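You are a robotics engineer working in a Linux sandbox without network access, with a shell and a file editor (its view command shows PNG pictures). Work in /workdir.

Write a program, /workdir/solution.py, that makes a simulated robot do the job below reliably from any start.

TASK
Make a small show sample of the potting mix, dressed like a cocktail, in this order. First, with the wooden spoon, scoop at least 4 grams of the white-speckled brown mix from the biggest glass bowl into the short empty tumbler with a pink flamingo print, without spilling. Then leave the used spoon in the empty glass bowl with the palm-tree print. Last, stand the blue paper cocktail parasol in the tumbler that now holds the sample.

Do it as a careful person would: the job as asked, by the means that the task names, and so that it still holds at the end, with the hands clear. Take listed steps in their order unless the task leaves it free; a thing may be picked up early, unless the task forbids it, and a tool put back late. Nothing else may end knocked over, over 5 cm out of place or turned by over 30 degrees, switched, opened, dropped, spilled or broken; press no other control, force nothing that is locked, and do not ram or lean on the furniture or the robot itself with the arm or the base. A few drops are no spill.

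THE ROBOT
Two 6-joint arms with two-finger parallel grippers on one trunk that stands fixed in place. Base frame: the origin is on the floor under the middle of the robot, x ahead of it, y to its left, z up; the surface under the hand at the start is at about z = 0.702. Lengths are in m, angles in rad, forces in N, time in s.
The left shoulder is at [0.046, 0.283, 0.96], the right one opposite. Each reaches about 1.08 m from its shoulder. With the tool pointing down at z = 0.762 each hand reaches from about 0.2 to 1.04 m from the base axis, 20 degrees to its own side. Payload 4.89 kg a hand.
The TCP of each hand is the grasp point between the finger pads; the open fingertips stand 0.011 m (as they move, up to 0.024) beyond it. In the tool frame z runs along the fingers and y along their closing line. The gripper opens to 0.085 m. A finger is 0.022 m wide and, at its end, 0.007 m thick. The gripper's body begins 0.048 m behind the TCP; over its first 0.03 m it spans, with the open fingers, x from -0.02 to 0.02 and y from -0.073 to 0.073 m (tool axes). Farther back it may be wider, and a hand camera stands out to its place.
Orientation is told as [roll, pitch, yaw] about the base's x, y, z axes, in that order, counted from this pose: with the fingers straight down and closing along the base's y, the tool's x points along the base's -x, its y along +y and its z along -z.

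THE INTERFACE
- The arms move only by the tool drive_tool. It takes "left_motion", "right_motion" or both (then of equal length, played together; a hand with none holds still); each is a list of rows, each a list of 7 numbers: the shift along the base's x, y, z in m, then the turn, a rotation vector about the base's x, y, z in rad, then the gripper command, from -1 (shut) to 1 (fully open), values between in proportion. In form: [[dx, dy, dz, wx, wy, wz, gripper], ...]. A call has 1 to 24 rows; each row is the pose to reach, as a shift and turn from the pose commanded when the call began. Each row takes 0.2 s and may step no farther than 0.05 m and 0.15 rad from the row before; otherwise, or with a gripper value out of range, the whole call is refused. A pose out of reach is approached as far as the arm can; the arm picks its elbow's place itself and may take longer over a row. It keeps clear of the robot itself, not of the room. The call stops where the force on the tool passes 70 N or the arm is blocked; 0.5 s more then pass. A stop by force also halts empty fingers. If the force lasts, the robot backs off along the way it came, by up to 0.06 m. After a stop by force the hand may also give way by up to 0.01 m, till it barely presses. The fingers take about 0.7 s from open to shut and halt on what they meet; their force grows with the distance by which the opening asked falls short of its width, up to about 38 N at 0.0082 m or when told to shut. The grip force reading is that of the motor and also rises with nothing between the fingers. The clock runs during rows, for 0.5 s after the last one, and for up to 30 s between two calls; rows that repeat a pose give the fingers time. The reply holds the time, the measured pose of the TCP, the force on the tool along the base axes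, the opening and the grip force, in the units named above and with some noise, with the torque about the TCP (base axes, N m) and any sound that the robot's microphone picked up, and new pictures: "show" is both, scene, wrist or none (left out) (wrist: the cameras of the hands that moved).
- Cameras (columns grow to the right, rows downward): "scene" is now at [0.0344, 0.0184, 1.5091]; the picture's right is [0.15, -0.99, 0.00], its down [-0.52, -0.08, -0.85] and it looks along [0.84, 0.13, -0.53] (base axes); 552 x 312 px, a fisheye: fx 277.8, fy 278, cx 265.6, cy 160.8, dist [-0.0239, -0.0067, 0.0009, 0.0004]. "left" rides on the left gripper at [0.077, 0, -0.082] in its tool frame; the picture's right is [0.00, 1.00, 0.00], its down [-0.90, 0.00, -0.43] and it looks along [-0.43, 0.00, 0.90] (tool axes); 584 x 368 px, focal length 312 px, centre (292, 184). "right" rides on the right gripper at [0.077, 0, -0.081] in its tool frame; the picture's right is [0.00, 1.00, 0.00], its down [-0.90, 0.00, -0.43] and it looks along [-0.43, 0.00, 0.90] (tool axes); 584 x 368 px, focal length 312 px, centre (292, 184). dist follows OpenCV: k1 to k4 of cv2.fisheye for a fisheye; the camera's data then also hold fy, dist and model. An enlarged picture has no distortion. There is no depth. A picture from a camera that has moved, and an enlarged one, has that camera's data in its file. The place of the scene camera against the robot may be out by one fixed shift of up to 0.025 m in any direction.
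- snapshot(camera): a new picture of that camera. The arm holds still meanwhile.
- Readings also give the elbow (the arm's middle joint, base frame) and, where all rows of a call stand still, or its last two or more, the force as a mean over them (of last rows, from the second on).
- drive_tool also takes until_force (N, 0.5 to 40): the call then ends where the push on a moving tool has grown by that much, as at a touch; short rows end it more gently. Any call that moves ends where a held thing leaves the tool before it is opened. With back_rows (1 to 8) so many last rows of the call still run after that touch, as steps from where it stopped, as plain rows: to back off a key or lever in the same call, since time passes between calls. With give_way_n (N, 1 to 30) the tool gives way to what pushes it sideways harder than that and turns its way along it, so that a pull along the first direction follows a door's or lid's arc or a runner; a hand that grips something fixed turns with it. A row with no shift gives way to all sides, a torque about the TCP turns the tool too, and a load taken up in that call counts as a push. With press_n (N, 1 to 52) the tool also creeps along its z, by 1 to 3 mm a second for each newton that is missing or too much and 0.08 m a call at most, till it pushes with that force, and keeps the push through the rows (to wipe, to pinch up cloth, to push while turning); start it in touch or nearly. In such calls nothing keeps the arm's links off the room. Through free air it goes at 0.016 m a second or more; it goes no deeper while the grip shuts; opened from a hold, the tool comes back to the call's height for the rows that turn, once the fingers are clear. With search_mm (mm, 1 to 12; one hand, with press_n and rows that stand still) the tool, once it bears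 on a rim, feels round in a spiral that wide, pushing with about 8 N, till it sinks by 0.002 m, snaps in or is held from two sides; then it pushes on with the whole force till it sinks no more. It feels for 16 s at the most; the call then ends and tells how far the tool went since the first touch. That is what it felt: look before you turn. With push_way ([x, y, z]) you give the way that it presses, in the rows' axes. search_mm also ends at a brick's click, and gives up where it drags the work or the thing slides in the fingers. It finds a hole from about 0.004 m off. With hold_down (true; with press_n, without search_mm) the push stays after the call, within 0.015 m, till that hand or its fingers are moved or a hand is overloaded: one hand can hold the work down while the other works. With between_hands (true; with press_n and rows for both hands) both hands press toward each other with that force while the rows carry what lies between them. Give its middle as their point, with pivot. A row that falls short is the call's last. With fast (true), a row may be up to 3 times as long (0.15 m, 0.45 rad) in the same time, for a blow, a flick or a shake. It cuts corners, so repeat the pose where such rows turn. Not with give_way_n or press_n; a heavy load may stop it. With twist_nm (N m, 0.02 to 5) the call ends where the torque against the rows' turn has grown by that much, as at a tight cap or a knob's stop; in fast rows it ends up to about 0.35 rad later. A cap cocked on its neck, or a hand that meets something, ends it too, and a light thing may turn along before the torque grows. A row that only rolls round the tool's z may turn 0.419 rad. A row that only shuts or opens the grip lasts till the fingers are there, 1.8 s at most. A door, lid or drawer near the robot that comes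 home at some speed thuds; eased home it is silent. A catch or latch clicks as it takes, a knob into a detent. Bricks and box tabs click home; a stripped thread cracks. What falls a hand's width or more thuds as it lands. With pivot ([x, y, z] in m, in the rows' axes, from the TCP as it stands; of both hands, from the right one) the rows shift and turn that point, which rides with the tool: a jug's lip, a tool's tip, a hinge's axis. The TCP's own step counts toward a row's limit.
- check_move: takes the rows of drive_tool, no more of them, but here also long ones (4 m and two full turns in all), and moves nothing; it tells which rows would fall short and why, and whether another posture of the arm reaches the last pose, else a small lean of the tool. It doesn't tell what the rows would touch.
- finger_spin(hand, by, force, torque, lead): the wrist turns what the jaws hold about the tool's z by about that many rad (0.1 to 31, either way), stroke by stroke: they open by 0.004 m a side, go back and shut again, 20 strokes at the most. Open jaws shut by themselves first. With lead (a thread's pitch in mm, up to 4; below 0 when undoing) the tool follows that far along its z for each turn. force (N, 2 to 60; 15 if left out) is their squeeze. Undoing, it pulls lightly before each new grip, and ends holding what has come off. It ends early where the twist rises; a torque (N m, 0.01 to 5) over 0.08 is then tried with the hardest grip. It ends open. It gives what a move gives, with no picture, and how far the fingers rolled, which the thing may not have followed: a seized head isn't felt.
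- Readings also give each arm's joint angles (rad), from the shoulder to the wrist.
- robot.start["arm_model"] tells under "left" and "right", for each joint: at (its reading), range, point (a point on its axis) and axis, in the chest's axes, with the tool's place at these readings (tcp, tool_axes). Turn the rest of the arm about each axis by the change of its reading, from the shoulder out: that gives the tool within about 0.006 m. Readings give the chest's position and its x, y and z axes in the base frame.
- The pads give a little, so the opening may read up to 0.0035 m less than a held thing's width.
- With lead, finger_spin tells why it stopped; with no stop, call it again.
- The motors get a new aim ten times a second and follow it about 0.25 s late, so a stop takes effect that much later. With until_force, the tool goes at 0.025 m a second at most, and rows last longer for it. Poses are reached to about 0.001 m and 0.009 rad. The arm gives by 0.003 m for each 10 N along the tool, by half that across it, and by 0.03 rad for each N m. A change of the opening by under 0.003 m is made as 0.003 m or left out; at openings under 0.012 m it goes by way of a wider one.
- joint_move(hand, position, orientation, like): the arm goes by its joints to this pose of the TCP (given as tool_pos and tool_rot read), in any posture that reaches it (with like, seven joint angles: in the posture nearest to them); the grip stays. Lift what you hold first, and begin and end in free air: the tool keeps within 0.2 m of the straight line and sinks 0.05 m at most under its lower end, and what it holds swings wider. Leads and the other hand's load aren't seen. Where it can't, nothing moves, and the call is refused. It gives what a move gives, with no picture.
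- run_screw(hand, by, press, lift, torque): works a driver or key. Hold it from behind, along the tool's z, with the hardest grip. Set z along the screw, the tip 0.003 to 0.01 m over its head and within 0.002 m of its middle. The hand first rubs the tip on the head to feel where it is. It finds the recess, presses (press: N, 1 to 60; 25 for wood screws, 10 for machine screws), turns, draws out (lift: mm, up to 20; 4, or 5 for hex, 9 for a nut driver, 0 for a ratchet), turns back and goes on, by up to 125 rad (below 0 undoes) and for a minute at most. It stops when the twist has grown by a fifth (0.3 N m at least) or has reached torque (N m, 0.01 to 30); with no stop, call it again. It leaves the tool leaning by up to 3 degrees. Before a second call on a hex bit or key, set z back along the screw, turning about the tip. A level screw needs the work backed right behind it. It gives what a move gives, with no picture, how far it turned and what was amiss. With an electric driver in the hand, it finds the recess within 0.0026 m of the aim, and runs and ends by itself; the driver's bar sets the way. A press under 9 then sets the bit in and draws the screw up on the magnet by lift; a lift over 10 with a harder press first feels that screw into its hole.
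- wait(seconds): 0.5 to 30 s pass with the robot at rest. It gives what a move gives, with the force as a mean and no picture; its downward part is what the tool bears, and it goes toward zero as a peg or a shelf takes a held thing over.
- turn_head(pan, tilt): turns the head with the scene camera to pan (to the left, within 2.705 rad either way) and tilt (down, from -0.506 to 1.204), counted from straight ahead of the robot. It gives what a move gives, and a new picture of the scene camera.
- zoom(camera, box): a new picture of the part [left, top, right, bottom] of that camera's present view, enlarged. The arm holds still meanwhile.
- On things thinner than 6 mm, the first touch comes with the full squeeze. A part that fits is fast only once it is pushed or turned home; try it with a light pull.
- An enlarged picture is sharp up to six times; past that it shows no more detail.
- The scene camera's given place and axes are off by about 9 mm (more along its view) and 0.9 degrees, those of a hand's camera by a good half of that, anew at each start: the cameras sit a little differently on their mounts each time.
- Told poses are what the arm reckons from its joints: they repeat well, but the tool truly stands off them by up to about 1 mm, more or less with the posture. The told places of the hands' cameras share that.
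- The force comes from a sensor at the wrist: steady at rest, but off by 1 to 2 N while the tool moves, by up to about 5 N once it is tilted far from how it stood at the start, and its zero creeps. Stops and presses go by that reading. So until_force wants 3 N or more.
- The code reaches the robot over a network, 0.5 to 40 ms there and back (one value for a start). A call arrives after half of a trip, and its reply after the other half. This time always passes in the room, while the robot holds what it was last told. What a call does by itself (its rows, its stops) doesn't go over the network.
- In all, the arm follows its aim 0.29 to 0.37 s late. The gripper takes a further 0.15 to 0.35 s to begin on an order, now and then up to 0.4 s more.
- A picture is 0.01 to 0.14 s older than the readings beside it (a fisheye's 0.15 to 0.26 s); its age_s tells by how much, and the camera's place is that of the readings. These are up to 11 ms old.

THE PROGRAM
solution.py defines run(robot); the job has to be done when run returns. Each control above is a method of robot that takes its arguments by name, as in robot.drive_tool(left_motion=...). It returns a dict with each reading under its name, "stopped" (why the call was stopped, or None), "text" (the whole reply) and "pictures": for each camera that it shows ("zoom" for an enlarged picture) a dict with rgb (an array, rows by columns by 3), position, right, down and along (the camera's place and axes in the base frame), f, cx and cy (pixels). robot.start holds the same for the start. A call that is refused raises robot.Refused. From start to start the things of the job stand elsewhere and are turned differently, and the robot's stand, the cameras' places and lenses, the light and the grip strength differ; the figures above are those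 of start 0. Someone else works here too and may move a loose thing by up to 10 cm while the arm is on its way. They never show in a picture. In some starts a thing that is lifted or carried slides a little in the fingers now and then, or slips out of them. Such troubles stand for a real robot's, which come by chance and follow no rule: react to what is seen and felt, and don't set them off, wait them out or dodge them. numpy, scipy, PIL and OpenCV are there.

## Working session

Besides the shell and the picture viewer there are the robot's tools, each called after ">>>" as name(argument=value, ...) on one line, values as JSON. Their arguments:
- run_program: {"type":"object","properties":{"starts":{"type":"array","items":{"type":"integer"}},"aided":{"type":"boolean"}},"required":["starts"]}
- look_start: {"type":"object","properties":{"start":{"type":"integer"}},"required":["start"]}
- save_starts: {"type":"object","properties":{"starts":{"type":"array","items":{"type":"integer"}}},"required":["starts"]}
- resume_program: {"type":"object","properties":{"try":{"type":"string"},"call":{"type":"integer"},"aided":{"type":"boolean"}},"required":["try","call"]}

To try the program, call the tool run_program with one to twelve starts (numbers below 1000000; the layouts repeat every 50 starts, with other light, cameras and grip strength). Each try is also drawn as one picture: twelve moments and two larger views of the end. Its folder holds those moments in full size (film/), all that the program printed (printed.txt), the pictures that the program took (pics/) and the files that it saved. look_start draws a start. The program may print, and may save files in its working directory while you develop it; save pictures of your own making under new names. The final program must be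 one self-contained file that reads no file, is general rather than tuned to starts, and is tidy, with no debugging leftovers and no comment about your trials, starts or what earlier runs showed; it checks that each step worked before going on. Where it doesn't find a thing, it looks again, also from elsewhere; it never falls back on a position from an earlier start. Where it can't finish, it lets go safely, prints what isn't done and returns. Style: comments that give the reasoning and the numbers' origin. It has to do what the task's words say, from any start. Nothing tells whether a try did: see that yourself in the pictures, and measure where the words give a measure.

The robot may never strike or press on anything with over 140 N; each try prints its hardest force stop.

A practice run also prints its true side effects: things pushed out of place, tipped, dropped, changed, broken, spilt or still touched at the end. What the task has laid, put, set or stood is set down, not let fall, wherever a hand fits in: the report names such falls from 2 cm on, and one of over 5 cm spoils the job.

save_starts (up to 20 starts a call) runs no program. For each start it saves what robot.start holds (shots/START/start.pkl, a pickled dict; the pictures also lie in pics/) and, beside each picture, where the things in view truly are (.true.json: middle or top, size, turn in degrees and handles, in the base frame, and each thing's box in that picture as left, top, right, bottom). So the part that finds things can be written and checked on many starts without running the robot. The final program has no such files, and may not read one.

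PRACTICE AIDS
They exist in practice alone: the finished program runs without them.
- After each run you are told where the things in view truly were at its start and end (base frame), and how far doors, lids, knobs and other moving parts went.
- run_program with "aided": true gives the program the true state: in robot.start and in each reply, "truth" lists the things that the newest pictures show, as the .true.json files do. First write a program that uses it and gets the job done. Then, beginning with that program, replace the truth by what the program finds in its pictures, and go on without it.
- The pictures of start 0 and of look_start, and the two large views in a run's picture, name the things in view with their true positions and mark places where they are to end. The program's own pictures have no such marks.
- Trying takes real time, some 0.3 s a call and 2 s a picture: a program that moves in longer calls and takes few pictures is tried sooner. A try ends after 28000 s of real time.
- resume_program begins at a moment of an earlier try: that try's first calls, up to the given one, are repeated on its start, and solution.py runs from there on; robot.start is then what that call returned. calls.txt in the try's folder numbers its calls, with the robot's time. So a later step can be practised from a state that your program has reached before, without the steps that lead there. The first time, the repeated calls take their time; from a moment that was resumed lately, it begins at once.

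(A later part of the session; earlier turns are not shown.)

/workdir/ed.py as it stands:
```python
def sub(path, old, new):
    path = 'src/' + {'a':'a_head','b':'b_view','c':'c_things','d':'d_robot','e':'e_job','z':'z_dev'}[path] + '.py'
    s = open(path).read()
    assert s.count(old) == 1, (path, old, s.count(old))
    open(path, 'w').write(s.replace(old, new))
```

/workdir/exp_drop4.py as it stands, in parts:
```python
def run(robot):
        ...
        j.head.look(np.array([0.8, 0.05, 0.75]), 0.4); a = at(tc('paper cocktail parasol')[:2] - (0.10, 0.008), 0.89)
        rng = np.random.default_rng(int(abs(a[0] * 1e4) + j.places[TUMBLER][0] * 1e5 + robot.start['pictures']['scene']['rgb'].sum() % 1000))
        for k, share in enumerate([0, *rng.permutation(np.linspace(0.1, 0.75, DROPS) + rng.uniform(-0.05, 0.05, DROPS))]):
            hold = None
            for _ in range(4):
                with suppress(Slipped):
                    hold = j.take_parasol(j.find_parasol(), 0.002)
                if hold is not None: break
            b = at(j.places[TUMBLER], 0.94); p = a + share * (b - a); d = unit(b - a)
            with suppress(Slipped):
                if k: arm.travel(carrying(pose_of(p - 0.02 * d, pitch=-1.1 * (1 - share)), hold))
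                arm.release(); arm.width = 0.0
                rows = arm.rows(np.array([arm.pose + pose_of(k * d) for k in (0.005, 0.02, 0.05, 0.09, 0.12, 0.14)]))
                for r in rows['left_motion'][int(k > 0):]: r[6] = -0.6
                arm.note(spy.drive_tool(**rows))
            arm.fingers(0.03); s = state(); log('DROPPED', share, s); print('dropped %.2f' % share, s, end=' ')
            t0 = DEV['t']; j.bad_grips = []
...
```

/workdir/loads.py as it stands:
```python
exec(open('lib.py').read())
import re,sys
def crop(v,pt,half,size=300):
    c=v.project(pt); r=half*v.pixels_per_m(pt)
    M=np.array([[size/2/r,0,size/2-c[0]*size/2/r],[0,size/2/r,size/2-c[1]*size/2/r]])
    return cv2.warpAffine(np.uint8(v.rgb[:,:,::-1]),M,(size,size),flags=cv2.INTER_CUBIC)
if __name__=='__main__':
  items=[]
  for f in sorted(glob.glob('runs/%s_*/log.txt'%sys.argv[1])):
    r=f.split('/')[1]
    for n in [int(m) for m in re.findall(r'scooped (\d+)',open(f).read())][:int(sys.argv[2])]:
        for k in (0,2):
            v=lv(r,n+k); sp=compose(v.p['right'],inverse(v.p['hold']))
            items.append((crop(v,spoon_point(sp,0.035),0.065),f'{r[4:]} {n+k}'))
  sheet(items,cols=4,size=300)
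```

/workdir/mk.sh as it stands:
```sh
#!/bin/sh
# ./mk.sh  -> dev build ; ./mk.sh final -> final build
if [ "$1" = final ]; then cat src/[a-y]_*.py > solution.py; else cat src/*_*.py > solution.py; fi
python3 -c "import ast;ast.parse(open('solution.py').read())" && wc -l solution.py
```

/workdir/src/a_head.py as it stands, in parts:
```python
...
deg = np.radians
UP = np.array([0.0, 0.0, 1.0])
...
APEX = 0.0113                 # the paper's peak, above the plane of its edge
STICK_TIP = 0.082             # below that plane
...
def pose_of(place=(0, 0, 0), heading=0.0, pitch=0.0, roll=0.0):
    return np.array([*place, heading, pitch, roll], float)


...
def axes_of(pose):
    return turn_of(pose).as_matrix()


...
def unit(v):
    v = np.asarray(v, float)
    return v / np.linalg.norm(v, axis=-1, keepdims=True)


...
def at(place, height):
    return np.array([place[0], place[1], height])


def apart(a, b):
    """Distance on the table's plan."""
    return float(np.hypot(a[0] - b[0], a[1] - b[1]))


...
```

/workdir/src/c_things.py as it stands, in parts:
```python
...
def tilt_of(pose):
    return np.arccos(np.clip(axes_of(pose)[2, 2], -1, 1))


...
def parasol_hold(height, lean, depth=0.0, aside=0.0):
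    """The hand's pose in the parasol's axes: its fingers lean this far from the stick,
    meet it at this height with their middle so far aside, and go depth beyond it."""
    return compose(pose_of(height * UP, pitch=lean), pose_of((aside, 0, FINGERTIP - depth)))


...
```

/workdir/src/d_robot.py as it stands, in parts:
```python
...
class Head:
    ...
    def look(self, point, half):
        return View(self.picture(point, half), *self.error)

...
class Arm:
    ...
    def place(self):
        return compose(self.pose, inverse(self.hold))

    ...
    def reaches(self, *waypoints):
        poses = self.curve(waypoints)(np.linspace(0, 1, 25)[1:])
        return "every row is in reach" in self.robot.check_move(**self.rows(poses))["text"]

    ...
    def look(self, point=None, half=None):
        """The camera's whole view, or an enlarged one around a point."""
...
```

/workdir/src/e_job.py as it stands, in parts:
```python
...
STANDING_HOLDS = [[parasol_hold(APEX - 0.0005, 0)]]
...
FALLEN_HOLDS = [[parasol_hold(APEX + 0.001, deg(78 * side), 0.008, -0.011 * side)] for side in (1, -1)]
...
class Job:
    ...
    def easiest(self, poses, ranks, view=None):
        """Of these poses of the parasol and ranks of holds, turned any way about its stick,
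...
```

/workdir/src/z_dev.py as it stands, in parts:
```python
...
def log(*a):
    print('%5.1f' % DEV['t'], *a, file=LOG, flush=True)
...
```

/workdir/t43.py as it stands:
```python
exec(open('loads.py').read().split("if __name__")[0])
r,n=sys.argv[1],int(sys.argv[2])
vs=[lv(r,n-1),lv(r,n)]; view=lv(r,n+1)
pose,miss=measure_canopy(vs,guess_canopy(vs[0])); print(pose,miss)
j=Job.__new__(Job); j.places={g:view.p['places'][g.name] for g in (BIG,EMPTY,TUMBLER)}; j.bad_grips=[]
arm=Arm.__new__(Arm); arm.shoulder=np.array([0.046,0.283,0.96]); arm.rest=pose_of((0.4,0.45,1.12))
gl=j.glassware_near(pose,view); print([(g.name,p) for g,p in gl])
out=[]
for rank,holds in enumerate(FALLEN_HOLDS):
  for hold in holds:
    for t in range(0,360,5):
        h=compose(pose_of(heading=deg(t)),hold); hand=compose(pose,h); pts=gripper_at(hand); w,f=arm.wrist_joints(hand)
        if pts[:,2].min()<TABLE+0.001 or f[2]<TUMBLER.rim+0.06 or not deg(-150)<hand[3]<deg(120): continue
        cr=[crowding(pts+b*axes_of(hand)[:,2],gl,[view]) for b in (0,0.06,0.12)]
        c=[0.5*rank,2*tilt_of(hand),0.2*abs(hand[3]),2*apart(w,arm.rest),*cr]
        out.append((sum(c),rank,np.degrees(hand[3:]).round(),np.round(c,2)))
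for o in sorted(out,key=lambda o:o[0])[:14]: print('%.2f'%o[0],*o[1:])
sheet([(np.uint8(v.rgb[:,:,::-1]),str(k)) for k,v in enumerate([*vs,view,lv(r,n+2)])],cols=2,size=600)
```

>>> run_program(starts=[305], aided=true)

```text
start 305: the program ran to its end; ended at 186 s after 170 calls; force stops 0; side effects: none; picture: runs/080_start305/film.png
truly, at the start (base frame, m): wooden spoon middle [0.545, -0.115, 0.71], turned 88.0 degrees; big palm-print bowl middle [0.9, -0.056, 0.758], turned -90.0 degrees; flamingo tumbler middle [0.413, -0.037, 0.745], turned -17.0 degrees; medium palm-print bowl middle [0.675, -0.125, 0.742], turned -85.0 degrees; paper cocktail parasol middle [0.921, 0.169, 0.83], turned -85.0 degrees; small flamingo bowl middle [0.71, 0.245, 0.738], turned -35.0 degrees; flour scoop middle [0.565, 0.18, 0.723], turned -86.0 degrees; plain glass tumbler middle [0.615, 0.375, 0.745], turned -20.0 degrees; palm-print tumbler middle [0.74, 0.385, 0.745], turned 0.0 degrees; small palm-print bowl middle [0.725, 0.075, 0.738], turned -70.0 degrees; potted climbing plant middle [0.79, -0.32, 0.815], turned -90.0 degrees; small nursery pot middle [0.595, -0.37, 0.744], turned -90.0 degrees; potted tradescantia middle [0.909, 0.308, 0.863], turned -90.0 degrees; tall flamingo glass middle [0.929, 0.17, 0.782], turned -90.0 degrees
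truly, at the end (base frame, m): wooden spoon middle [0.545, -0.115, 0.71], turned 88.0 degrees; big palm-print bowl middle [0.9, -0.056, 0.758], turned -90.0 degrees; flamingo tumbler middle [0.413, -0.037, 0.745], turned -17.0 degrees; medium palm-print bowl middle [0.675, -0.125, 0.742], turned -85.0 degrees; paper cocktail parasol middle [0.924, 0.169, 0.832], turned -69.0 degrees; small nursery pot middle [0.595, -0.37, 0.744], turned -90.0 degrees; plain glass tumbler middle [0.615, 0.375, 0.745], turned -20.0 degrees
truly, parts that move: left table drawer slides from 0 (shut) to 300 (open) mm: 0 at the start, 0 to 0 on the way, 0 at the end
(0.803, 0.168, -2, 9, -13) ('short 136', array([ 0.1, -1.2, -0.6]), array([0.15, 0.03, 0.01]), 'foot', array([  3, -49, 103]))
(0.803, 0.168, -2, 9, -8) ('short 104', array([ 0.4, -0.7, -1. ]), array([ 0.08,  0.05, -0.01]), 'foot', array([ 39, -50,  50]))
(0.803, 0.168, -3, 9, -3) free
(0.855, 0.164, -5, 0, 1.5) ('short 50', array([-0. ,  0.5, -0. ]), array([-0.08, -0.01, -0.02]), 'foot', array([-40,   1, 160]))
(0.845, 0.164, -5, 0, 1.5) ('short 49', array([-0.8, -0.2,  0.8]), array([ 0.03, -0.12, -0.02]), 'foot', array([75,  9, 76]))
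(0.858, 0.138, 20, 0, 3) ('short 44', array([-0.3, -0.8,  0.2]), array([ 0.12, -0.07, -0.01]), 'foot', array([ 26,  33, 147]))
(0.858, 0.138, 0, 0, 3) ('short 39', array([-0.2, -0.2,  0.7]), array([ 0.02, -0.04, -0.01]), 'foot', array([53, 22, 20]))
(0.858, 0.138, 20, 0, 13) a place is out of the left arm's reach
(0.858, 0.138, 20, -8, 3) ('short 18', array([-0.5, -0.2,  0.2]), array([ 0.04, -0.05, -0.  ]), 'foot', array([27, 16, 93]))
(0.857, 0.122, 12, 9, -11) ('short 66', array([-1. , -0.2,  0.5]), array([ 0.04, -0.08,  0.01]), 'foot', array([26, 25, 63]))
(0.857, 0.122, 11, 9, -1) a place is out of the left arm's reach
(0.857, 0.122, 11, 0, -6) ('short 52', array([-0.4,  0.8, -1.1]), array([-0.1 , -0.05, -0.01]), 'foot', array([-30,  55,  49]))
(0.857, 0.122, 11, -9, -6) ('short 14', array([-0.6,  0.1, -0.2]), array([-0.01, -0.07, -0.01]), 'foot', array([-31,  -2, 100]))
(0.83, 0.2, 0, 0, 10) ('short 21', array([-0.6,  0.2, -0.6]), array([-0.02, -0.1 , -0.  ]), 'foot', array([-81,  14,  80]))
(0.83, 0.2, 0, 0, 0) ('short 110', array([ 0.2,  0.3, -1. ]), array([-0.05,  0.04, -0.01]), 'foot', array([33, 46, 20]))
(0.83, 0.2, 40, 0, 0) free
```

```bash
cd /workdir && python3 - <<'EOF'
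from ed import sub
sub('e','''FALLEN_HOLDS = [[parasol_hold(APEX + 0.001, deg(78 * side), 0.008, -0.011 * side)] for side in (1, -1)]
FALLEN_HOLDS += [[parasol_hold(height - STICK_TIP, deg(lean), depth)
                  for lean in (-115, -100, -85, -70, 70, 85, 100, 115, 130) if abs(lean) > 90 or height < 0.04]
''','''FALLEN_HOLDS = [[parasol_hold(APEX + 0.001, deg(lean), depth, -0.011 * np.sign(lean)) for lean, depth in rank]
                for rank in ([(78, 0.008)], [(-78, 0.008), (62, 0.006)])]
FALLEN_HOLDS += [[parasol_hold(height - STICK_TIP, deg(lean), depth)
                  for lean in (*range(-115, -69, 15), *range(55, 131, 15)) if abs(lean) > 90 or height < 0.04]
''')
sub('e','''    def easiest(self, poses, ranks, view=None):
''','''    def easiest(self, poses, ranks, view=None, upright=UP):
''')
sub('e','''            return (2 * tilt_of(hand) + 0.2 * abs(hand[3]) + 2 * apart(wrist, arm.rest)
''','''            return (2 * np.linalg.norm(axes_of(hand)[:, 2] - upright) + 0.2 * abs(hand[3]) + 2 * apart(wrist, arm.rest)
''')
sub('e','deg(range(0, 360, 15))]\n        rated','deg(range(0, 360, 5))]\n        rated')
sub('e','rated[:40]','rated[:120]')
sub('e','''        _, hold = self.easiest([pose], STANDING_HOLDS) if stands else self.easiest([pose], FALLEN_HOLDS, arm.look())
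''','''        if stands:
            _, hold = self.easiest([pose], STANDING_HOLDS)
        else:
            # The line of sight to it is clear of tall things, so the hand had best lean that way.
            view = arm.look()
            _, hold = self.easiest([pose], FALLEN_HOLDS, view, unit(UP + unit(view.eye - pose[:3])))
''')
sub('d','''        """Waypoints up, across and down. Up there, the lower pitch keeps the wrist
        nearer, which spares reach; where that cramps the arm, it goes level instead."""
        height = height or self.cruise
        ends = [p for p in (self.place, target) if p[2] < height - 0.01 and apart(self.place, target) > 0.03]
        way = [*(pose_of(at(p, height), p[3], min(p[4], target[4]), p[5]) for p in ends), target]
        return way if self.reaches(*way) else [*(pose_of(at(p, height), p[3]) for p in ends), target]
''','''        """Waypoints up, across and down. Up there, the lower pitch keeps the wrist
        nearer, which spares reach; where that cramps the arm, it goes level instead.
        A move with no climb spares reach by going half way before it turns."""
        height = height or self.cruise
        ends = [p for p in (self.place, target) if p[2] < height - 0.01 and apart(self.place, target) > 0.03]
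        way = [*(pose_of(at(p, height), p[3], min(p[4], target[4]), p[5]) for p in ends), target]
        if self.reaches(*way):
            return way
        half_way = pose_of(at((self.place + target) / 2, self.place[2]), *self.place[3:])
        return [*([pose_of(at(p, height), p[3]) for p in ends] or [half_way]), target]
''')
sub('z',"lambda r, s, p, h, v=None:","lambda r, s, p, h, *v:")
EOF
python3 - <<'EOF'
s=open('/workdir/t43.py').read()
s=s.replace("2*tilt_of(hand)","2*np.linalg.norm(axes_of(hand)[:,2]-unit(UP+unit(view.eye-pose[:3])))").replace("out.append((sum(c),rank,","out.append((sum(c),rank,np.degrees(hold[3:]).round(),").replace("[:14]","[:7]").replace("out=[]","out=[];t0=time.time()")+"print(time.time()-t0)\n"
open('/workdir/t43.py','w').write(s)
EOF
python3 t43.py 079_start305 15;  python3 t43.py 079_start301 65; python3 t43.py 079_start279 73; python3 t43.py 079_start304 74
```

```text
[ 0.814  0.168  0.729  1.571  0.22  -1.207] 0.0002700424815293554
[('big bowl', array([ 0.9  , -0.056,  0.815])), ('empty bowl', array([ 0.675, -0.125,  0.783])), ('tumbler', array([ 0.413, -0.037,  0.787])), ('small bowl', array([0.725, 0.076, 0.775])), ('small bowl', array([0.708, 0.243, 0.775]))]
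3.29 0 [ 0. 78.  0.] [-3.  8. -8.] [0.   1.04 0.01 0.99 1.16 0.09 0.  ]
3.46 0 [ 0. 78.  0.] [-4.  8. -3.] [0.   0.95 0.01 1.01 1.36 0.12 0.  ]
3.56 0 [ 0. 78.  0.] [ -2.   9. -13.] [0.   1.14 0.01 0.97 1.38 0.07 0.  ]
8.06 3 [180.  80. 180.] [-3. 30.  7.] [1.5  1.56 0.01 1.32 1.56 2.02 0.09]
8.25 3 [180.  80. 180.] [-4. 30.  2.] [1.5  1.59 0.02 1.3  1.63 2.08 0.14]
8.30 3 [180.  80. 180.] [-5. 30. -4.] [1.5  1.63 0.02 1.29 1.71 2.   0.17]
8.44 5 [180.  80. 180.] [-2. 30. 13.] [2.5  1.55 0.01 1.31 1.22 1.83 0.01]
0.7082929611206055
[ 0.814  0.116  0.729  3.142  1.191 -0.352] 0.00043900468415493843
[('big bowl', array([ 0.9  , -0.056,  0.815])), ('empty bowl', array([ 0.675, -0.125,  0.783])), ('tumbler', array([0.391, 0.049, 0.787])), ('small bowl', array([0.727, 0.071, 0.775]))]
7.95 3 [180.  80. 180.] [21. 30. -2.] [1.5  1.65 0.07 1.24 1.4  1.91 0.17]
7.95 3 [180.  80. 180.] [22. 30.  3.] [1.5  1.65 0.08 1.28 1.44 1.86 0.15]
8.06 5 [180.  80. 180.] [ 18.  30. -19.] [2.5  1.75 0.06 1.13 1.33 1.11 0.17]
8.16 5 [180.  80. 180.] [ 19.  30. -13.] [2.5  1.7  0.07 1.16 1.27 1.34 0.11]
8.23 5 [180.  80. 180.] [21. 30. -2.] [2.5  1.65 0.07 1.23 1.2  1.53 0.04]
8.35 5 [180.  80. 180.] [20. 30. -8.] [2.5  1.67 0.07 1.19 1.31 1.54 0.06]
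8.52 5 [180.  80. 180.] [22. 30.  3.] [2.5  1.65 0.08 1.26 1.47 1.53 0.04]
0.6672773361206055
[ 0.862  0.178  0.731  3.142  1.199 -0.157] 0.00016008565500566537
[('big bowl', array([ 0.9  , -0.006,  0.815])), ('empty bowl', array([ 0.675, -0.075,  0.783])), ('tumbler', array([0.305, 0.066, 0.787])), ('small bowl', array([0.724, 0.125, 0.775]))]
2.93 1 [ 0. 62.  0.] [13. -7. -6.] [0.5  0.58 0.04 0.96 0.48 0.37 0.  ]
2.99 1 [ 0. 62.  0.] [ 15.  -6. -11.] [0.5  0.68 0.05 0.93 0.47 0.36 0.  ]
3.05 1 [ 0. 62.  0.] [10. -7. -1.] [0.5  0.49 0.04 0.98 0.65 0.4  0.  ]
3.06 1 [ 0. 62.  0.] [ 17.  -6. -15.] [0.5  0.8  0.06 0.9  0.47 0.32 0.  ]
3.10 1 [ 0. 62.  0.] [ 20.  -5. -20.] [0.5  0.92 0.07 0.88 0.46 0.27 0.  ]
3.14 1 [ 0. 62.  0.] [ 22.  -4. -25.] [0.5  1.05 0.08 0.85 0.46 0.2  0.  ]
3.17 1 [ 0. 62.  0.] [ 24.  -3. -29.] [0.5  1.18 0.08 0.83 0.45 0.13 0.  ]
0.6795268058776855
[ 0.909  0.151  0.73   1.571  0.894 -0.954] 0.000294896563673139
[('big bowl', array([ 0.95 , -0.056,  0.815])), ('empty bowl', array([ 0.725, -0.125,  0.783])), ('tumbler', array([0.426, 0.004, 0.787])), ('small bowl', array([0.774, 0.075, 0.775])), ('small bowl', array([0.759, 0.244, 0.775]))]
3.04 1 [ 0. 62.  0.] [-30.  -7.   3.] [0.5  0.55 0.11 1.07 0.62 0.2  0.  ]
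3.13 1 [ 0. 62.  0.] [-28.  -7.  -2.] [0.5  0.69 0.1  1.07 0.62 0.16 0.  ]
3.19 1 [ 0. 62.  0.] [-26.  -7.  -6.] [0.5  0.83 0.09 1.07 0.6  0.11 0.  ]
3.26 1 [ 0. 62.  0.] [-23.  -6. -11.] [0.5  0.97 0.08 1.07 0.58 0.05 0.  ]
3.34 1 [ 0. 62.  0.] [-21.  -6. -16.] [0.5  1.11 0.07 1.07 0.57 0.02 0.  ]
3.36 1 [ 0. 62.  0.] [-33.  -7.   8.] [0.5  0.41 0.11 1.08 1.03 0.23 0.  ]
3.43 1 [ 0. 62.  0.] [-19.  -5. -20.] [0.5  1.25 0.07 1.07 0.55 0.   0.  ]
0.6812937259674072
```

```bash
cd /workdir && sed -e 's/for k, share in enumerate(.*/for k, share in enumerate([0, *rng.uniform(-0.02, 0.14, DROPS)]):/' -e 's/p = a + share \* (b - a);/p = a + share * (b - a) + (0, rng.uniform(-0.03, 0.02), 0);/' exp_drop4.py > exp_drop5.py && ./mk.sh && (echo DROPS=2; cat exp_drop5.py) >> solution.py
```

```text
1572 solution.py
```

>>> run_program(starts=[305,304,301,279,306,307,308,309], aided=true)

```text
start 305: the program ran to its end; ended at 276 s after 499 calls; force stops 0; side effects: parasol was dropped, not set down; picture: runs/081_start305/film.png
truly, at the start (base frame, m): wooden spoon middle [0.545, -0.115, 0.71], turned 88.0 degrees; big palm-print bowl middle [0.9, -0.056, 0.758], turned -90.0 degrees; flamingo tumbler middle [0.413, -0.037, 0.745], turned -17.0 degrees; medium palm-print bowl middle [0.675, -0.125, 0.742], turned -85.0 degrees; paper cocktail parasol middle [0.921, 0.169, 0.83], turned -85.0 degrees; small flamingo bowl middle [0.71, 0.245, 0.738], turned -35.0 degrees; flour scoop middle [0.565, 0.18, 0.723], turned -86.0 degrees; plain glass tumbler middle [0.615, 0.375, 0.745], turned -20.0 degrees; palm-print tumbler middle [0.74, 0.385, 0.745], turned 0.0 degrees; small palm-print bowl middle [0.725, 0.075, 0.738], turned -70.0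 degrees; potted climbing plant middle [0.79, -0.32, 0.815], turned -90.0 degrees; small nursery pot middle [0.595, -0.37, 0.744], turned -90.0 degrees; potted tradescantia middle [0.909, 0.308, 0.863], turned -90.0 degrees; tall flamingo glass middle [0.929, 0.17, 0.782], turned -90.0 degrees
truly, at the end (base frame, m): wooden spoon middle [0.545, -0.115, 0.71], turned 88.0 degrees; big palm-print bowl middle [0.9, -0.056, 0.758], turned -90.0 degrees; flamingo tumbler middle [0.413, -0.037, 0.745], turned -17.0 degrees; medium palm-print bowl middle [0.675, -0.125, 0.742], turned -85.0 degrees; paper cocktail parasol middle [0.84, 0.149, 0.72], turned -86.0 degrees; small palm-print bowl middle [0.725, 0.075, 0.738], turned -70.0 degrees; flour scoop middle [0.565, 0.18, 0.723], turned -86.0 degrees; small flamingo bowl middle [0.71, 0.245, 0.738], turned -35.0 degrees; spotted paper straw middle [0.942, 0.164, 0.825], turned -86.0 degrees; flamingo stirrer middle [0.937, 0.178, 0.808], turned -76.0 degrees; tall flamingo glass middle [0.93, 0.17, 0.782], turned -88.0 degrees; potted climbing plant middle [0.79, -0.32, 0.815], turned -90.0 degrees; small nursery pot middle [0.595, -0.37, 0.744], turned -90.0 degrees; potted tradescantia middle [0.906, 0.307, 0.863], turned -90.0 degrees; plain glass tumbler middle [0.615, 0.375, 0.745], turned -20.0 degrees
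truly, parts that move: pull-out reading board slides from 0 (shut) to 150 (open) mm: 150 at the start, 150 to 150 on the way, 150 at the end; left table drawer slides from 0 (shut) to 300 (open) mm: 0 at the start, 0 to 0 on the way, 0 at the end
K dropped 0.00 ([0.84, 0.149, 0.72], 70) miss miss miss miss miss miss miss miss miss miss miss miss miss miss n.py", line 936, in tries
    raise GiveUp(trouble)
<run_path>.GiveUp: the parasol doesn't come to stand in the tumbler

start 304: the program ran to its end; ended at 429 s after 814 calls; force stops 0; side effects: parasol was dropped, not set down; picture: runs/081_start304/film.png
truly, at the start (base frame, m): wooden spoon middle [0.595, -0.115, 0.71], turned 88.0 degrees; big palm-print bowl middle [0.95, -0.056, 0.758], turned -90.0 degrees; flamingo tumbler middle [0.426, 0.004, 0.745], turned -168.0 degrees; medium palm-print bowl middle [0.725, -0.125, 0.742], turned -85.0 degrees; paper cocktail parasol middle [0.971, 0.169, 0.83], turned -85.0 degrees; potted climbing plant middle [0.84, -0.32, 0.815], turned -90.0 degrees; small nursery pot middle [0.645, -0.37, 0.744], turned -90.0 degrees; small flamingo bowl middle [0.76, 0.245, 0.738], turned -35.0 degrees; flour scoop middle [0.615, 0.18, 0.723], turned -86.0 degrees; plain glass tumbler middle [0.665, 0.375, 0.745], turned -20.0 degrees; small palm-print bowl middle [0.775, 0.075, 0.738], turned -70.0 degrees; palm-print tumbler middle [0.79, 0.385, 0.745], turned 0.0 degrees; potted tradescantia middle [0.959, 0.308, 0.863], turned -90.0 degrees; tall flamingo glass middle [0.979, 0.17, 0.782], turned -90.0 degrees; kitchen scale middle [0.685, -0.575, 0.711], turned -90.0 degrees
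truly, at the end (base frame, m): wooden spoon middle [0.595, -0.115, 0.71], turned 88.0 degrees; big palm-print bowl middle [0.95, -0.056, 0.758], turned -90.0 degrees; flamingo tumbler middle [0.426, 0.004, 0.745], turned -168.0 degrees; medium palm-print bowl middle [0.725, -0.125, 0.742], turned -85.0 degrees; paper cocktail parasol middle [0.854, 0.142, 0.72], turned -109.0 degrees; small flamingo bowl middle [0.76, 0.245, 0.738], turned -35.0 degrees; plain glass tumbler middle [0.665, 0.375, 0.745], turned -20.0 degrees; flour scoop middle [0.615, 0.18, 0.723], turned -86.0 degrees; palm-print tumbler middle [0.79, 0.385, 0.745], turned 0.0 degrees; small palm-print bowl middle [0.775, 0.075, 0.738], turned -70.0 degrees; flamingo stirrer middle [0.987, 0.178, 0.809], turned -86.0 degrees; spotted paper straw middle [0.99, 0.163, 0.826], turned -88.0 degrees; potted tradescantia middle [0.959, 0.309, 0.863], turned -90.0 degrees; tall flamingo glass middle [0.979, 0.17, 0.782], turned -90.0 degrees
truly, parts that move: pull-out reading board slides from 0 (shut) to 150 (open) mm: 150 at the start, 150 to 150 on the way, 150 at the end; left table drawer slides from 0 (shut) to 300 (open) mm: 0 at the start, 0 to 0 on the way, 0 at the end
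K dropped 0.00 ([0.895, 0.164, 0.72], 70) miss LOST miss miss miss miss miss miss miss miss miss miss miss miss n.py", line 936, in tries
    raise GiveUp(trouble)
<run_path>.GiveUp: the parasol doesn't come to stand in the tumbler

start 301: the program ran to its end; ended at 328 s after 450 calls; force stops 0; side effects: parasol was dropped, not set down; picture: runs/081_start301/film.png
truly, at the start (base frame, m): wooden spoon middle [0.545, -0.115, 0.71], turned 88.0 degrees; big palm-print bowl middle [0.9, -0.056, 0.758], turned -90.0 degrees; flamingo tumbler middle [0.391, 0.049, 0.745], turned -131.0 degrees; medium palm-print bowl middle [0.675, -0.125, 0.742], turned -85.0 degrees; paper cocktail parasol middle [0.921, 0.169, 0.83], turned -85.0 degrees; potted climbing plant middle [0.79, -0.32, 0.815], turned -90.0 degrees; small nursery pot middle [0.595, -0.37, 0.744], turned -90.0 degrees; small flamingo bowl middle [0.71, 0.245, 0.738], turned -35.0 degrees; flour scoop middle [0.565, 0.18, 0.723], turned -86.0 degrees; plain glass tumbler middle [0.615, 0.375, 0.745], turned -20.0 degrees; palm-print tumbler middle [0.74, 0.385, 0.745], turned 0.0 degrees; small palm-print bowl middle [0.725, 0.075, 0.738], turned -70.0 degrees; flamingo tumbler middle [0.979, -0.21, 0.745], turned -90.0 degrees; potted tradescantia middle [0.909, 0.308, 0.863], turned -90.0 degrees; kitchen scale middle [0.635, -0.575, 0.711], turned -90.0 degrees; tall flamingo glass middle [0.929, 0.17, 0.782], turned -90.0 degrees
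truly, at the end (base frame, m): wooden spoon middle [0.545, -0.115, 0.71], turned 88.0 degrees; big palm-print bowl middle [0.9, -0.056, 0.758], turned -90.0 degrees; flamingo tumbler middle [0.391, 0.049, 0.745], turned -131.0 degrees; medium palm-print bowl middle [0.675, -0.125, 0.742], turned -85.0 degrees; paper cocktail parasol middle [0.368, 0.035, 0.76], turned 79.0 degrees; small nursery pot middle [0.595, -0.37, 0.744], turned -90.0 degrees; plain glass tumbler middle [0.615, 0.375, 0.745], turned -20.0 degrees
truly, parts that move: pull-out reading board slides from 0 (shut) to 150 (open) mm: 150 at the start, 150 to 150 on the way, 150 at the end; left table drawer slides from 0 (shut) to 300 (open) mm: 0 at the start, 0 to 0 on the way, 0 at the end
K dropped 0.00 ([0.84, 0.165, 0.72], 70) miss L78 ok 9 68
K dropped 0.10 ([0.846, 0.106, 0.72], 70) miss S laid L78 ok 8 110
K dropped 0.04 ([0.857, 0.148, 0.72], 70) L78 ok 8 50

start 279: the program ran to its end; ended at 292 s after 466 calls; force stops 0; side effects: none; picture: runs/081_start279/film.png
truly, at the start (base frame, m): wooden spoon middle [0.493, -0.104, 0.71], turned 110.0 degrees; big palm-print bowl middle [0.9, -0.006, 0.758], turned -90.0 degrees; flamingo tumbler middle [0.305, 0.066, 0.745], turned -140.0 degrees; medium palm-print bowl middle [0.675, -0.075, 0.742], turned -85.0 degrees; paper cocktail parasol middle [0.921, 0.219, 0.83], turned -85.0 degrees; small flamingo bowl middle [0.71, 0.295, 0.738], turned -35.0 degrees; plain glass tumbler middle [0.615, 0.425, 0.745], turned -20.0 degrees; palm-print tumbler middle [0.74, 0.435, 0.745], turned 0.0 degrees; flamingo stirrer middle [0.938, 0.229, 0.808], turned -89.0 degrees; flour scoop middle [0.565, 0.23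, 0.723], turned -86.0 degrees; small nursery pot middle [0.595, -0.32, 0.744], turned -90.0 degrees; potted tradescantia middle [0.909, 0.358, 0.863], turned -90.0 degrees; spotted paper straw middle [0.942, 0.215, 0.825], turned -88.0 degrees; small palm-print bowl middle [0.725, 0.125, 0.738], turned -70.0 degrees; potted climbing plant middle [0.79, -0.27, 0.815], turned -90.0 degrees; tall flamingo glass middle [0.929, 0.22, 0.782], turned -90.0 degrees
truly, at the end (base frame, m): wooden spoon middle [0.493, -0.104, 0.71], turned 110.0 degrees; big palm-print bowl middle [0.9, -0.006, 0.758], turned -90.0 degrees; flamingo tumbler middle [0.305, 0.066, 0.745], turned -140.0 degrees; medium palm-print bowl middle [0.675, -0.075, 0.742], turned -85.0 degrees; paper cocktail parasol middle [0.876, 0.158, 0.72], turned -51.0 degrees; small palm-print bowl middle [0.725, 0.125, 0.738], turned -70.0 degrees; flamingo stirrer middle [0.94, 0.223, 0.808], turned -89.0 degrees; tall flamingo glass middle [0.931, 0.215, 0.782], turned -93.0 degrees; small flamingo bowl middle [0.71, 0.295, 0.738], turned -35.0 degrees; flour scoop middle [0.565, 0.23, 0.723], turned -86.0 degrees; potted climbing plant middle [0.79, -0.27, 0.815], turned -90.0 degrees; potted tradescantia middle [0.912, 0.33, 0.863], turned -95.0 degrees; small nursery pot middle [0.595, -0.32, 0.744], turned -90.0 degrees; flamingo tumbler middle [0.979, -0.16, 0.745], turned -90.0 degrees; kitchen scale tare button middle [0.549, -0.58, 0.721], slid to -0.0 (shut 0.0, open 0.002)
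truly, parts that move: pull-out reading board slides from 0 (shut) to 150 (open) mm: 150 at the start, 150 to 150 on the way, 150 at the end; left table drawer slides from 0 (shut) to 300 (open) mm: 0 at the start, 0 to 0 on the way, 0 at the end; kitchen scale tare button slides from 0 (shut) to 2 (open) mm: -0 at the start, -0 to -0 on the way, -0 at the end
K dropped 0.00 ([0.846, 0.201, 0.72], 70) L78 ok 9 51
K dropped 0.09 ([0.876, 0.158, 0.72], 70) miss miss miss miss miss miss miss miss miss miss miss miss miss miss n.py", line 936, in tries
    raise GiveUp(trouble)
<run_path>.GiveUp: the parasol doesn't come to stand in the tumbler

start 306: the program ran to its end; ended at 466 s after 1146 calls; force stops 0; side effects: none; picture: runs/081_start306/film.png
truly, at the start (base frame, m): wooden spoon middle [0.595, -0.065, 0.71], turned 88.0 degrees; big palm-print bowl middle [0.95, -0.006, 0.758], turned -90.0 degrees; flamingo tumbler middle [0.491, 0.088, 0.745], turned -26.0 degrees; medium palm-print bowl middle [0.725, -0.075, 0.742], turned -85.0 degrees; paper cocktail parasol middle [0.971, 0.219, 0.83], turned -85.0 degrees; flour scoop middle [0.615, 0.23, 0.723], turned -86.0 degrees; small nursery pot middle [0.645, -0.32, 0.744], turned -90.0 degrees; plain glass tumbler middle [0.665, 0.425, 0.745], turned -20.0 degrees; small flamingo bowl middle [0.76, 0.295, 0.738], turned -35.0 degrees; potted climbing plant middle [0.84, -0.27, 0.815], turned -90.0 degrees; small palm-print bowl middle [0.775, 0.125, 0.738], turned -70.0 degrees; left table drawer middle [0.505, 0.107, 0.597], slid to 0.0 (shut 0.0, open 0.3)
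truly, at the end (base frame, m): wooden spoon middle [0.595, -0.065, 0.71], turned 88.0 degrees; big palm-print bowl middle [0.95, -0.006, 0.758], turned -90.0 degrees; flamingo tumbler middle [0.491, 0.088, 0.745], turned -26.0 degrees; medium palm-print bowl middle [0.725, -0.075, 0.742], turned -85.0 degrees; paper cocktail parasol middle [0.882, 0.216, 0.72], turned 47.0 degrees; small palm-print bowl middle [0.775, 0.125, 0.738], turned -70.0 degrees; flour scoop middle [0.615, 0.23, 0.723], turned -86.0 degrees; small flamingo bowl middle [0.76, 0.295, 0.738], turned -35.0 degrees; flamingo stirrer middle [0.986, 0.229, 0.808], turned -87.0 degrees; spotted paper straw middle [0.992, 0.215, 0.825], turned -88.0 degrees; tall flamingo glass middle [0.979, 0.22, 0.782], turned -90.0 degrees; plain glass tumbler middle [0.665, 0.425, 0.745], turned -20.0 degrees; palm-print tumbler middle [0.79, 0.435, 0.745], turned 0.0 degrees
truly, parts that move: left table drawer slides from 0 (shut) to 300 (open) mm: 0 at the start, 0 to 0 on the way, 0 at the end
K dropped 0.00 ([0.891, 0.214, 0.72], 70) miss miss L78 ok 9 89
K dropped 0.13 ([0.878, 0.215, 0.72], 70) LOST miss miss miss miss miss miss miss miss miss miss miss miss miss n.py", line 936, in tries
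    raise GiveUp(trouble)
<run_path>.GiveUp: the parasol doesn't come to stand in the tumbler

start 307: the program ran to its end; ended at 494 s after 2524 calls; force stops 0; side effects: parasol was dropped, not set down; picture: runs/081_start307/film.png
truly, at the start (base frame, m): wooden spoon middle [0.569, -0.176, 0.71], turned -88.0 degrees; big palm-print bowl middle [0.95, -0.106, 0.758], turned -90.0 degrees; flamingo tumbler middle [0.384, -0.041, 0.745], turned -170.0 degrees; medium palm-print bowl middle [0.725, -0.175, 0.742], turned -85.0 degrees; paper cocktail parasol middle [0.971, 0.119, 0.83], turned -85.0 degrees; flour scoop middle [0.615, 0.13, 0.723], turned -86.0 degrees; small nursery pot middle [0.645, -0.42, 0.744], turned -90.0 degrees; small flamingo bowl middle [0.76, 0.195, 0.738], turned -35.0 degrees; potted climbing plant middle [0.84, -0.37, 0.815], turned -90.0 degrees; small palm-print bowl middle [0.775, 0.025, 0.738], turned -70.0 degrees; plain glass tumbler middle [0.665, 0.325, 0.745], turned -20.0 degrees; palm-print tumbler middle [0.79, 0.335, 0.745], turned 0.0 degrees
truly, at the end (base frame, m): wooden spoon middle [0.569, -0.176, 0.71], turned -88.0 degrees; big palm-print bowl middle [0.95, -0.106, 0.758], turned -90.0 degrees; flamingo tumbler middle [0.384, -0.041, 0.745], turned -170.0 degrees; medium palm-print bowl middle [0.725, -0.175, 0.742], turned -85.0 degrees; paper cocktail parasol middle [0.91, 0.072, 0.72], turned -53.0 degrees; small palm-print bowl middle [0.775, 0.025, 0.738], turned -70.0 degrees; flour scoop middle [0.615, 0.13, 0.723], turned -86.0 degrees; small flamingo bowl middle [0.76, 0.195, 0.738], turned -35.0 degrees; potted climbing plant middle [0.84, -0.37, 0.815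], turned -90.0 degrees; tall flamingo glass middle [0.979, 0.12, 0.782], turned -90.0 degrees
truly, parts that move: pull-out reading board slides from 0 (shut) to 150 (open) mm: 150 at the start, 150 to 150 on the way, 150 at the end; left table drawer slides from 0 (shut) to 300 (open) mm: 0 at the start, 0 to 0 on the way, 0 at the end
K dropped 0.00 ([0.895, 0.116, 0.72], 70) L78 ok 8 50
K dropped 0.05 ([0.91, 0.078, 0.72], 70) L78 ok 12 51
LOST K dropped 0.04 ([0.91, 0.072, 0.72], 70) miss miss miss miss miss miss miss miss miss miss miss miss miss miss n.py", line 936, in tries
    raise GiveUp(trouble)
<run_path>.GiveUp: the parasol doesn't come to stand in the tumbler

start 308: the program ran to its end; ended at 399 s after 596 calls; force stops 0; side effects: parasol was dropped, not set down; picture: runs/081_start308/film.png
truly, at the start (base frame, m): wooden spoon middle [0.505, -0.204, 0.71], turned -83.0 degrees; big palm-print bowl middle [0.9, -0.105, 0.758], turned -90.0 degrees; flamingo tumbler middle [0.387, -0.084, 0.745], turned 21.0 degrees; medium palm-print bowl middle [0.675, -0.175, 0.742], turned -85.0 degrees; paper cocktail parasol middle [0.921, 0.12, 0.83], turned -85.0 degrees; small nursery pot middle [0.595, -0.42, 0.744], turned -90.0 degrees; small flamingo bowl middle [0.71, 0.195, 0.738], turned -35.0 degrees; flour scoop middle [0.565, 0.13, 0.723], turned -86.0 degrees; potted climbing plant middle [0.79, -0.37, 0.815], turned -90.0 degrees; small palm-print bowl middle [0.725, 0.025, 0.738], turned -70.0 degrees; plain glass tumbler middle [0.615, 0.325, 0.745], turned -20.0 degrees; palm-print tumbler middle [0.74, 0.335, 0.745], turned 0.0 degrees; potted tradescantia middle [0.909, 0.259, 0.863], turned -90.0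 degrees; tall flamingo glass middle [0.929, 0.121, 0.782], turned -90.0 degrees
truly, at the end (base frame, m): wooden spoon middle [0.505, -0.204, 0.71], turned -83.0 degrees; big palm-print bowl middle [0.9, -0.105, 0.758], turned -90.0 degrees; flamingo tumbler middle [0.387, -0.084, 0.745], turned 21.0 degrees; medium palm-print bowl middle [0.675, -0.175, 0.742], turned -85.0 degrees; paper cocktail parasol middle [0.855, 0.065, 0.72], turned -179.0 degrees; tall flamingo glass middle [0.929, 0.12, 0.782], turned -90.0 degrees; potted tradescantia middle [0.91, 0.257, 0.863], turned -87.0 degrees; small palm-print bowl middle [0.725, 0.025, 0.738], turned -70.0 degrees; small flamingo bowl middle [0.71, 0.195, 0.738], turned -35.0 degrees; flour scoop middle [0.565, 0.13, 0.723], turned -86.0 degrees; flamingo tumbler middle [0.979, -0.26, 0.745], turned -90.0 degrees; open plant book middle [1.157, -0.108, 0.682], turned -97.0 degrees; small nursery pot middle [0.595, -0.42, 0.744], turned -90.0 degrees
truly, parts that move: pull-out reading board slides from 0 (shut) to 150 (open) mm: 150 at the start, 150 to 150 on the way, 150 at the end; left table drawer slides from 0 (shut) to 300 (open) mm: 0 at the start, 0 to 0 on the way, 0 at the end
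K dropped 0.00 ([0.845, 0.101, 0.72], 70) L78 ok 8 49
K dropped 0.10 ([0.855, 0.065, 0.72], 70) miss miss miss miss miss miss miss miss miss miss miss miss miss miss OfReach(f"a place is out of the {self.side} arm's reach")
<run_path>.OutOfReach: a place is out of the left arm's reach

start 309: the program ran to its end; ended at 486 s after 694 calls; force stops 0; side effects: none; picture: runs/081_start309/film.png
truly, at the start (base frame, m): wooden spoon middle [0.545, -0.065, 0.71], turned 88.0 degrees; big palm-print bowl middle [0.9, -0.006, 0.758], turned -90.0 degrees; flamingo tumbler middle [0.4, 0.021, 0.745], turned 151.0 degrees; medium palm-print bowl middle [0.675, -0.075, 0.742], turned -85.0 degrees; paper cocktail parasol middle [0.921, 0.219, 0.83], turned -85.0 degrees; flour scoop middle [0.565, 0.23, 0.723], turned -86.0 degrees; small flamingo bowl middle [0.71, 0.295, 0.738], turned -35.0 degrees; plain glass tumbler middle [0.615, 0.425, 0.745], turned -20.0 degrees; small nursery pot middle [0.595, -0.32, 0.744], turned -90.0 degrees; small palm-print bowl middle [0.725, 0.125, 0.738], turned -70.0 degrees; palm-print tumbler middle [0.74, 0.435, 0.745], turned 0.0 degrees; potted climbing plant middle [0.79, -0.27, 0.815], turned -90.0 degrees; flamingo stirrer middle [0.938, 0.229, 0.808], turned -89.0 degrees; spotted paper straw middle [0.942, 0.215, 0.825], turned -88.0 degrees; potted tradescantia middle [0.909, 0.358, 0.863], turned -90.0 degrees; tall flamingo glass middle [0.929, 0.22, 0.782], turned -90.0 degrees
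truly, at the end (base frame, m): wooden spoon middle [0.545, -0.065, 0.71], turned 88.0 degrees; big palm-print bowl middle [0.9, -0.006, 0.758], turned -90.0 degrees; flamingo tumbler middle [0.4, 0.02, 0.745], turned 149.0 degrees; medium palm-print bowl middle [0.675, -0.075, 0.742], turned -85.0 degrees; paper cocktail parasol middle [0.376, 0.01, 0.76], turned 138.0 degrees; plain glass tumbler middle [0.615, 0.425, 0.745], turned -20.0 degrees; small nursery pot middle [0.595, -0.32, 0.744], turned -90.0 degrees; kitchen scale tare button middle [0.549, -0.58, 0.721], slid to -0.0 (shut 0.0, open 0.002)
truly, parts that move: kitchen scale tare button slides from 0 (shut) to 2 (open) mm: -0 at the start, -0 to -0 on the way, -0 at the end; pull-out reading board slides from 0 (shut) to 150 (open) mm: 150 at the start, 150 to 150 on the way, 150 at the end; left table drawer slides from 0 (shut) to 300 (open) mm: 0 at the start, 0 to 0 on the way, 0 at the end; right table drawer slides from 0 (shut) to 300 (open) mm: 0 at the start, 0 to 0 on the way, 0 at the end
K dropped 0.00 ([0.858, 0.213, 0.72], 70) miss miss L78 LOST miss K ok 8 123
K dropped 0.10 ([0.801, 0.197, 0.745], 148) miss S laid L78 ok 11 185
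K LOST dropped -0.01 ([0.477, 0.044, 0.72], 70) S laid L78 ok 11 84
```

```bash
cd /workdir && cat > t45.py <<'EOF'
import sys,re,glob
for f in sorted(glob.glob('runs/%s_*/log.txt'%sys.argv[1])):
    L=[re.sub(' +',' ',l).strip() for l in open(f)]; out=[]; n=0; print('==',f.split('/')[1],end='')
    for l in L:
        if 'DROPPED' in l: print('\n  D',l.split('(')[1][:-1],end=': '); on=1; n=0
        elif 'canopy' in l and ' 2 [' in l and n==0: last=re.search(r'\[(.*?)\]',l)[1]
        elif 'easiest 7' in l:
            n=1; c=0; m=re.search(r'easiest 7 (\S+) (\S+) \[(.*)\]',l)
            print('(%s) '%last if last!=globals().get('pl') else '', ('%s/%d[%s]'%(m[1],float(m[2]),','.join('%d'%float(x) for x in m[3].split()))) if m else 'None',end='',sep=''); pl=last
        elif n and 'canopy' in l and re.search(r'canopy (\d+)',l)[1]!=globals().get('pv'): c+=1; pv=re.search(r'canopy (\d+)',l)[1]
        elif n and 'stop:' in l: print('!%d'%c if 'force' in l else '!held',end='')
        elif n and 'parasol taken' in l: print('+' if 'True' in l else '',end=' '); n=0
    print()
EOF
python3 t45.py 081
```

```text
== 081_start279
  D [0.846, 0.201, 0.72], 70: (816 196 731) 26/78[13,8,-7]+ 
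  D [0.876, 0.158, 0.72], 70: (906 159 730) 26/-78[-3,-7,-14]!0 (904 159 731) 26/-78[-4,-8,-18]!0 (906 159 729) 26/-78[-4,-7,-17]!1 (907 159 727) 26/-78[-8,-13,-47]!0 (906 159 729) 26/-78[-3,-7,-12]!0 (906 160 729) 26/-78[-10,-12,-50]!0 (907 160 728) 26/-78[-3,-7,-14]!0 (906 159 730) 26/-78[-11,-13,-55]!0 (902 158 734) 26/-78[-3,-8,-14]!0 (906 159 729) 26/-78[-9,-11,-46]!0 (903 158 733) 26/-78[-3,-8,-14]!0 (905 159 730) 26/-78[-10,-12,-50]!0 (904 159 732) 26/-78[-3,-8,-14]!0 (906 160 729) 26/-78[-12,-14,-65]!0 
== 081_start301
  D [0.84, 0.165, 0.72], 70: (812 162 730) -43/70[-4,0,-1]!2 (813 162 730) 26/78[-4,8,-3]+ 
  D [0.846, 0.106, 0.72], 70: (823 91 728) -25/80[12,26,-36]!0 (823 91 729) -51/70[26,-4,-19]!3+ (411 249 728) 26/78[82,9,0]+ 
  D [0.857, 0.148, 0.72], 70: (835 159 728) 26/78[-28,8,-2]+ 
== 081_start304
  D [0.895, 0.164, 0.72], 70: (864 166 730) 26/78[0,9,-5]!2 (865 166 730) 26/78[0,9,-4]!held-78/-65[24,-5,-7] (827 132 730) -73/-80[16,7,19] -78/-65[5,-3,31] (827 133 728) -68/-85[23,24,3] -78/-65[27,-4,-11] (830 135 727) -64/-65[8,0,30] (829 134 727) -73/-80[23,10,-6] (829 135 727) -78/-65[10,-1,29] (826 132 731) -78/-65[21,-7,-3] (827 134 728) -68/-85[23,25,1] (827 132 731) -78/-65[21,-8,-2] (828 134 728) -64/-65[8,0,33] 
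== 081_start305
  D [0.84, 0.149, 0.72], 70: (811 145 730) -43/70[16,-2,-5]!2 -43/70[12,-2,4]!2 (811 145 729) -25/80[8,27,-37]!0 (811 145 730) -43/70[13,-1,4]!2 -25/80[7,26,-37]!0 (810 144 731) -56/85[14,13,0]!0 (811 145 730) -43/70[14,-1,0]!2 (811 144 730) -25/80[7,26,-37]!0 (811 145 730) -43/70[14,-1,0]!2 (811 144 730) -56/85[14,13,0]!0 (811 145 730) -25/80[8,26,-37]!0 -43/70[12,-2,4]!2 (811 145 729) -25/80[7,27,-37]!0 (811 145 730) -56/85[14,13,0]!0 
== 081_start306
  D [0.891, 0.214, 0.72], 70: (864 217 733) 26/78[0,8,-5]!2 -43/70[-1,0,0]!2 (865 217 732) 26/78[0,8,-5]+ 
  D [0.878, 0.215, 0.72], 70: (851 218 733) -43/70[-2,0,-1]!3!held-51/70[-1,0,-2]!2 (856 219 732) -43/70[-3,0,1]!2 -51/70[-1,0,-2]!2 (856 219 733) -43/70[-2,0,0]!2 (856 219 732) -43/70[-1,0,-2]!2 (857 219 731) -51/70[-1,0,-2]!2 (856 219 733) -64/70[-3,0,1]!2 (856 219 732) -64/70[-2,0,0]!1 (856 219 733) -43/70[-1,0,-3]!2 (856 219 732) -51/70[-5,0,6]!2 -51/70[0,0,-5]!0 (857 219 732) -51/70[-1,0,-2]!2 (856 219 732) -51/70[-1,0,-2]!1 
== 081_start307
  D [0.895, 0.116, 0.72], 70: (865 119 732) 26/78[-2,8,-2]+ 
  D [0.91, 0.078, 0.72], 70: (881 76 731) 26/78[12,8,-21]+ 
  D [0.91, 0.072, 0.72], 70: (892 52 730) -51/70[46,-2,-9]!2 (890 51 732) -25/80[37,26,-40]!0 (891 52 730) -25/80[36,25,-40]!0 (891 51 730) -29/65[26,38,-41]!0 (891 52 731) -51/70[46,-1,-8]!2 -51/70[46,-2,-8]!2 (891 52 730) -25/80[37,26,-35]!0 (890 51 731) -25/80[37,25,-40]!0 (891 51 731) -51/-70[-133,2,8]!2 (890 51 731) -29/65[27,38,-41]!0 (891 52 731) -25/80[37,25,-40]!0 -29/65[26,38,-41]!0 (891 51 731) -25/80[39,27,-24]!0 (891 52 730) -29/65[26,38,-41]!0 
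== 081_start308
  D [0.845, 0.101, 0.72], 70: (815 93 732) 26/78[14,7,-10]+ 
  D [0.855, 0.065, 0.72], 70: (838 41 730) -43/70[49,0,1]!2 (838 41 729) -25/80[44,27,-36]!0 (839 41 728) -43/70[49,0,1]!2 (839 41 729) -42/65[42,42,-18]!0 -25/80[44,27,-35]!0 -43/70[49,-1,1]!2 (839 41 728) -42/-65[-137,-43,17]!0 (839 41 729) -25/80[44,27,-36]!0 -43/70[49,0,1]!2 (838 41 729) -33/50[20,51,-46]!0 (839 41 729) -51/-70[-130,1,-1] (838 41 729) -25/80[44,27,-35]!0 (838 41 730) -42/-65[-138,-42,18]!0 (838 41 729) -51/70[48,-1,5]!2 
== 081_start309
  D [0.858, 0.213, 0.72], 70: (832 216 731) 26/78[-2,8,-6]!1 (832 216 730) 26/78[1,9,-25]!0 26/78[-5,8,7]+ 
  D [0.801, 0.197, 0.745], 148: (791 193 713) -55/50[7,-20,-8]!3 (788 201 716) -55/50[0,-20,-7]+ (416 233 728) 26/78[86,8,-1]+ 
  D [0.477, 0.044, 0.72], 70: (450 39 729) -43/70[12,0,0]!3+ (425 222 729) 26/78[0,7,6]+ 
```

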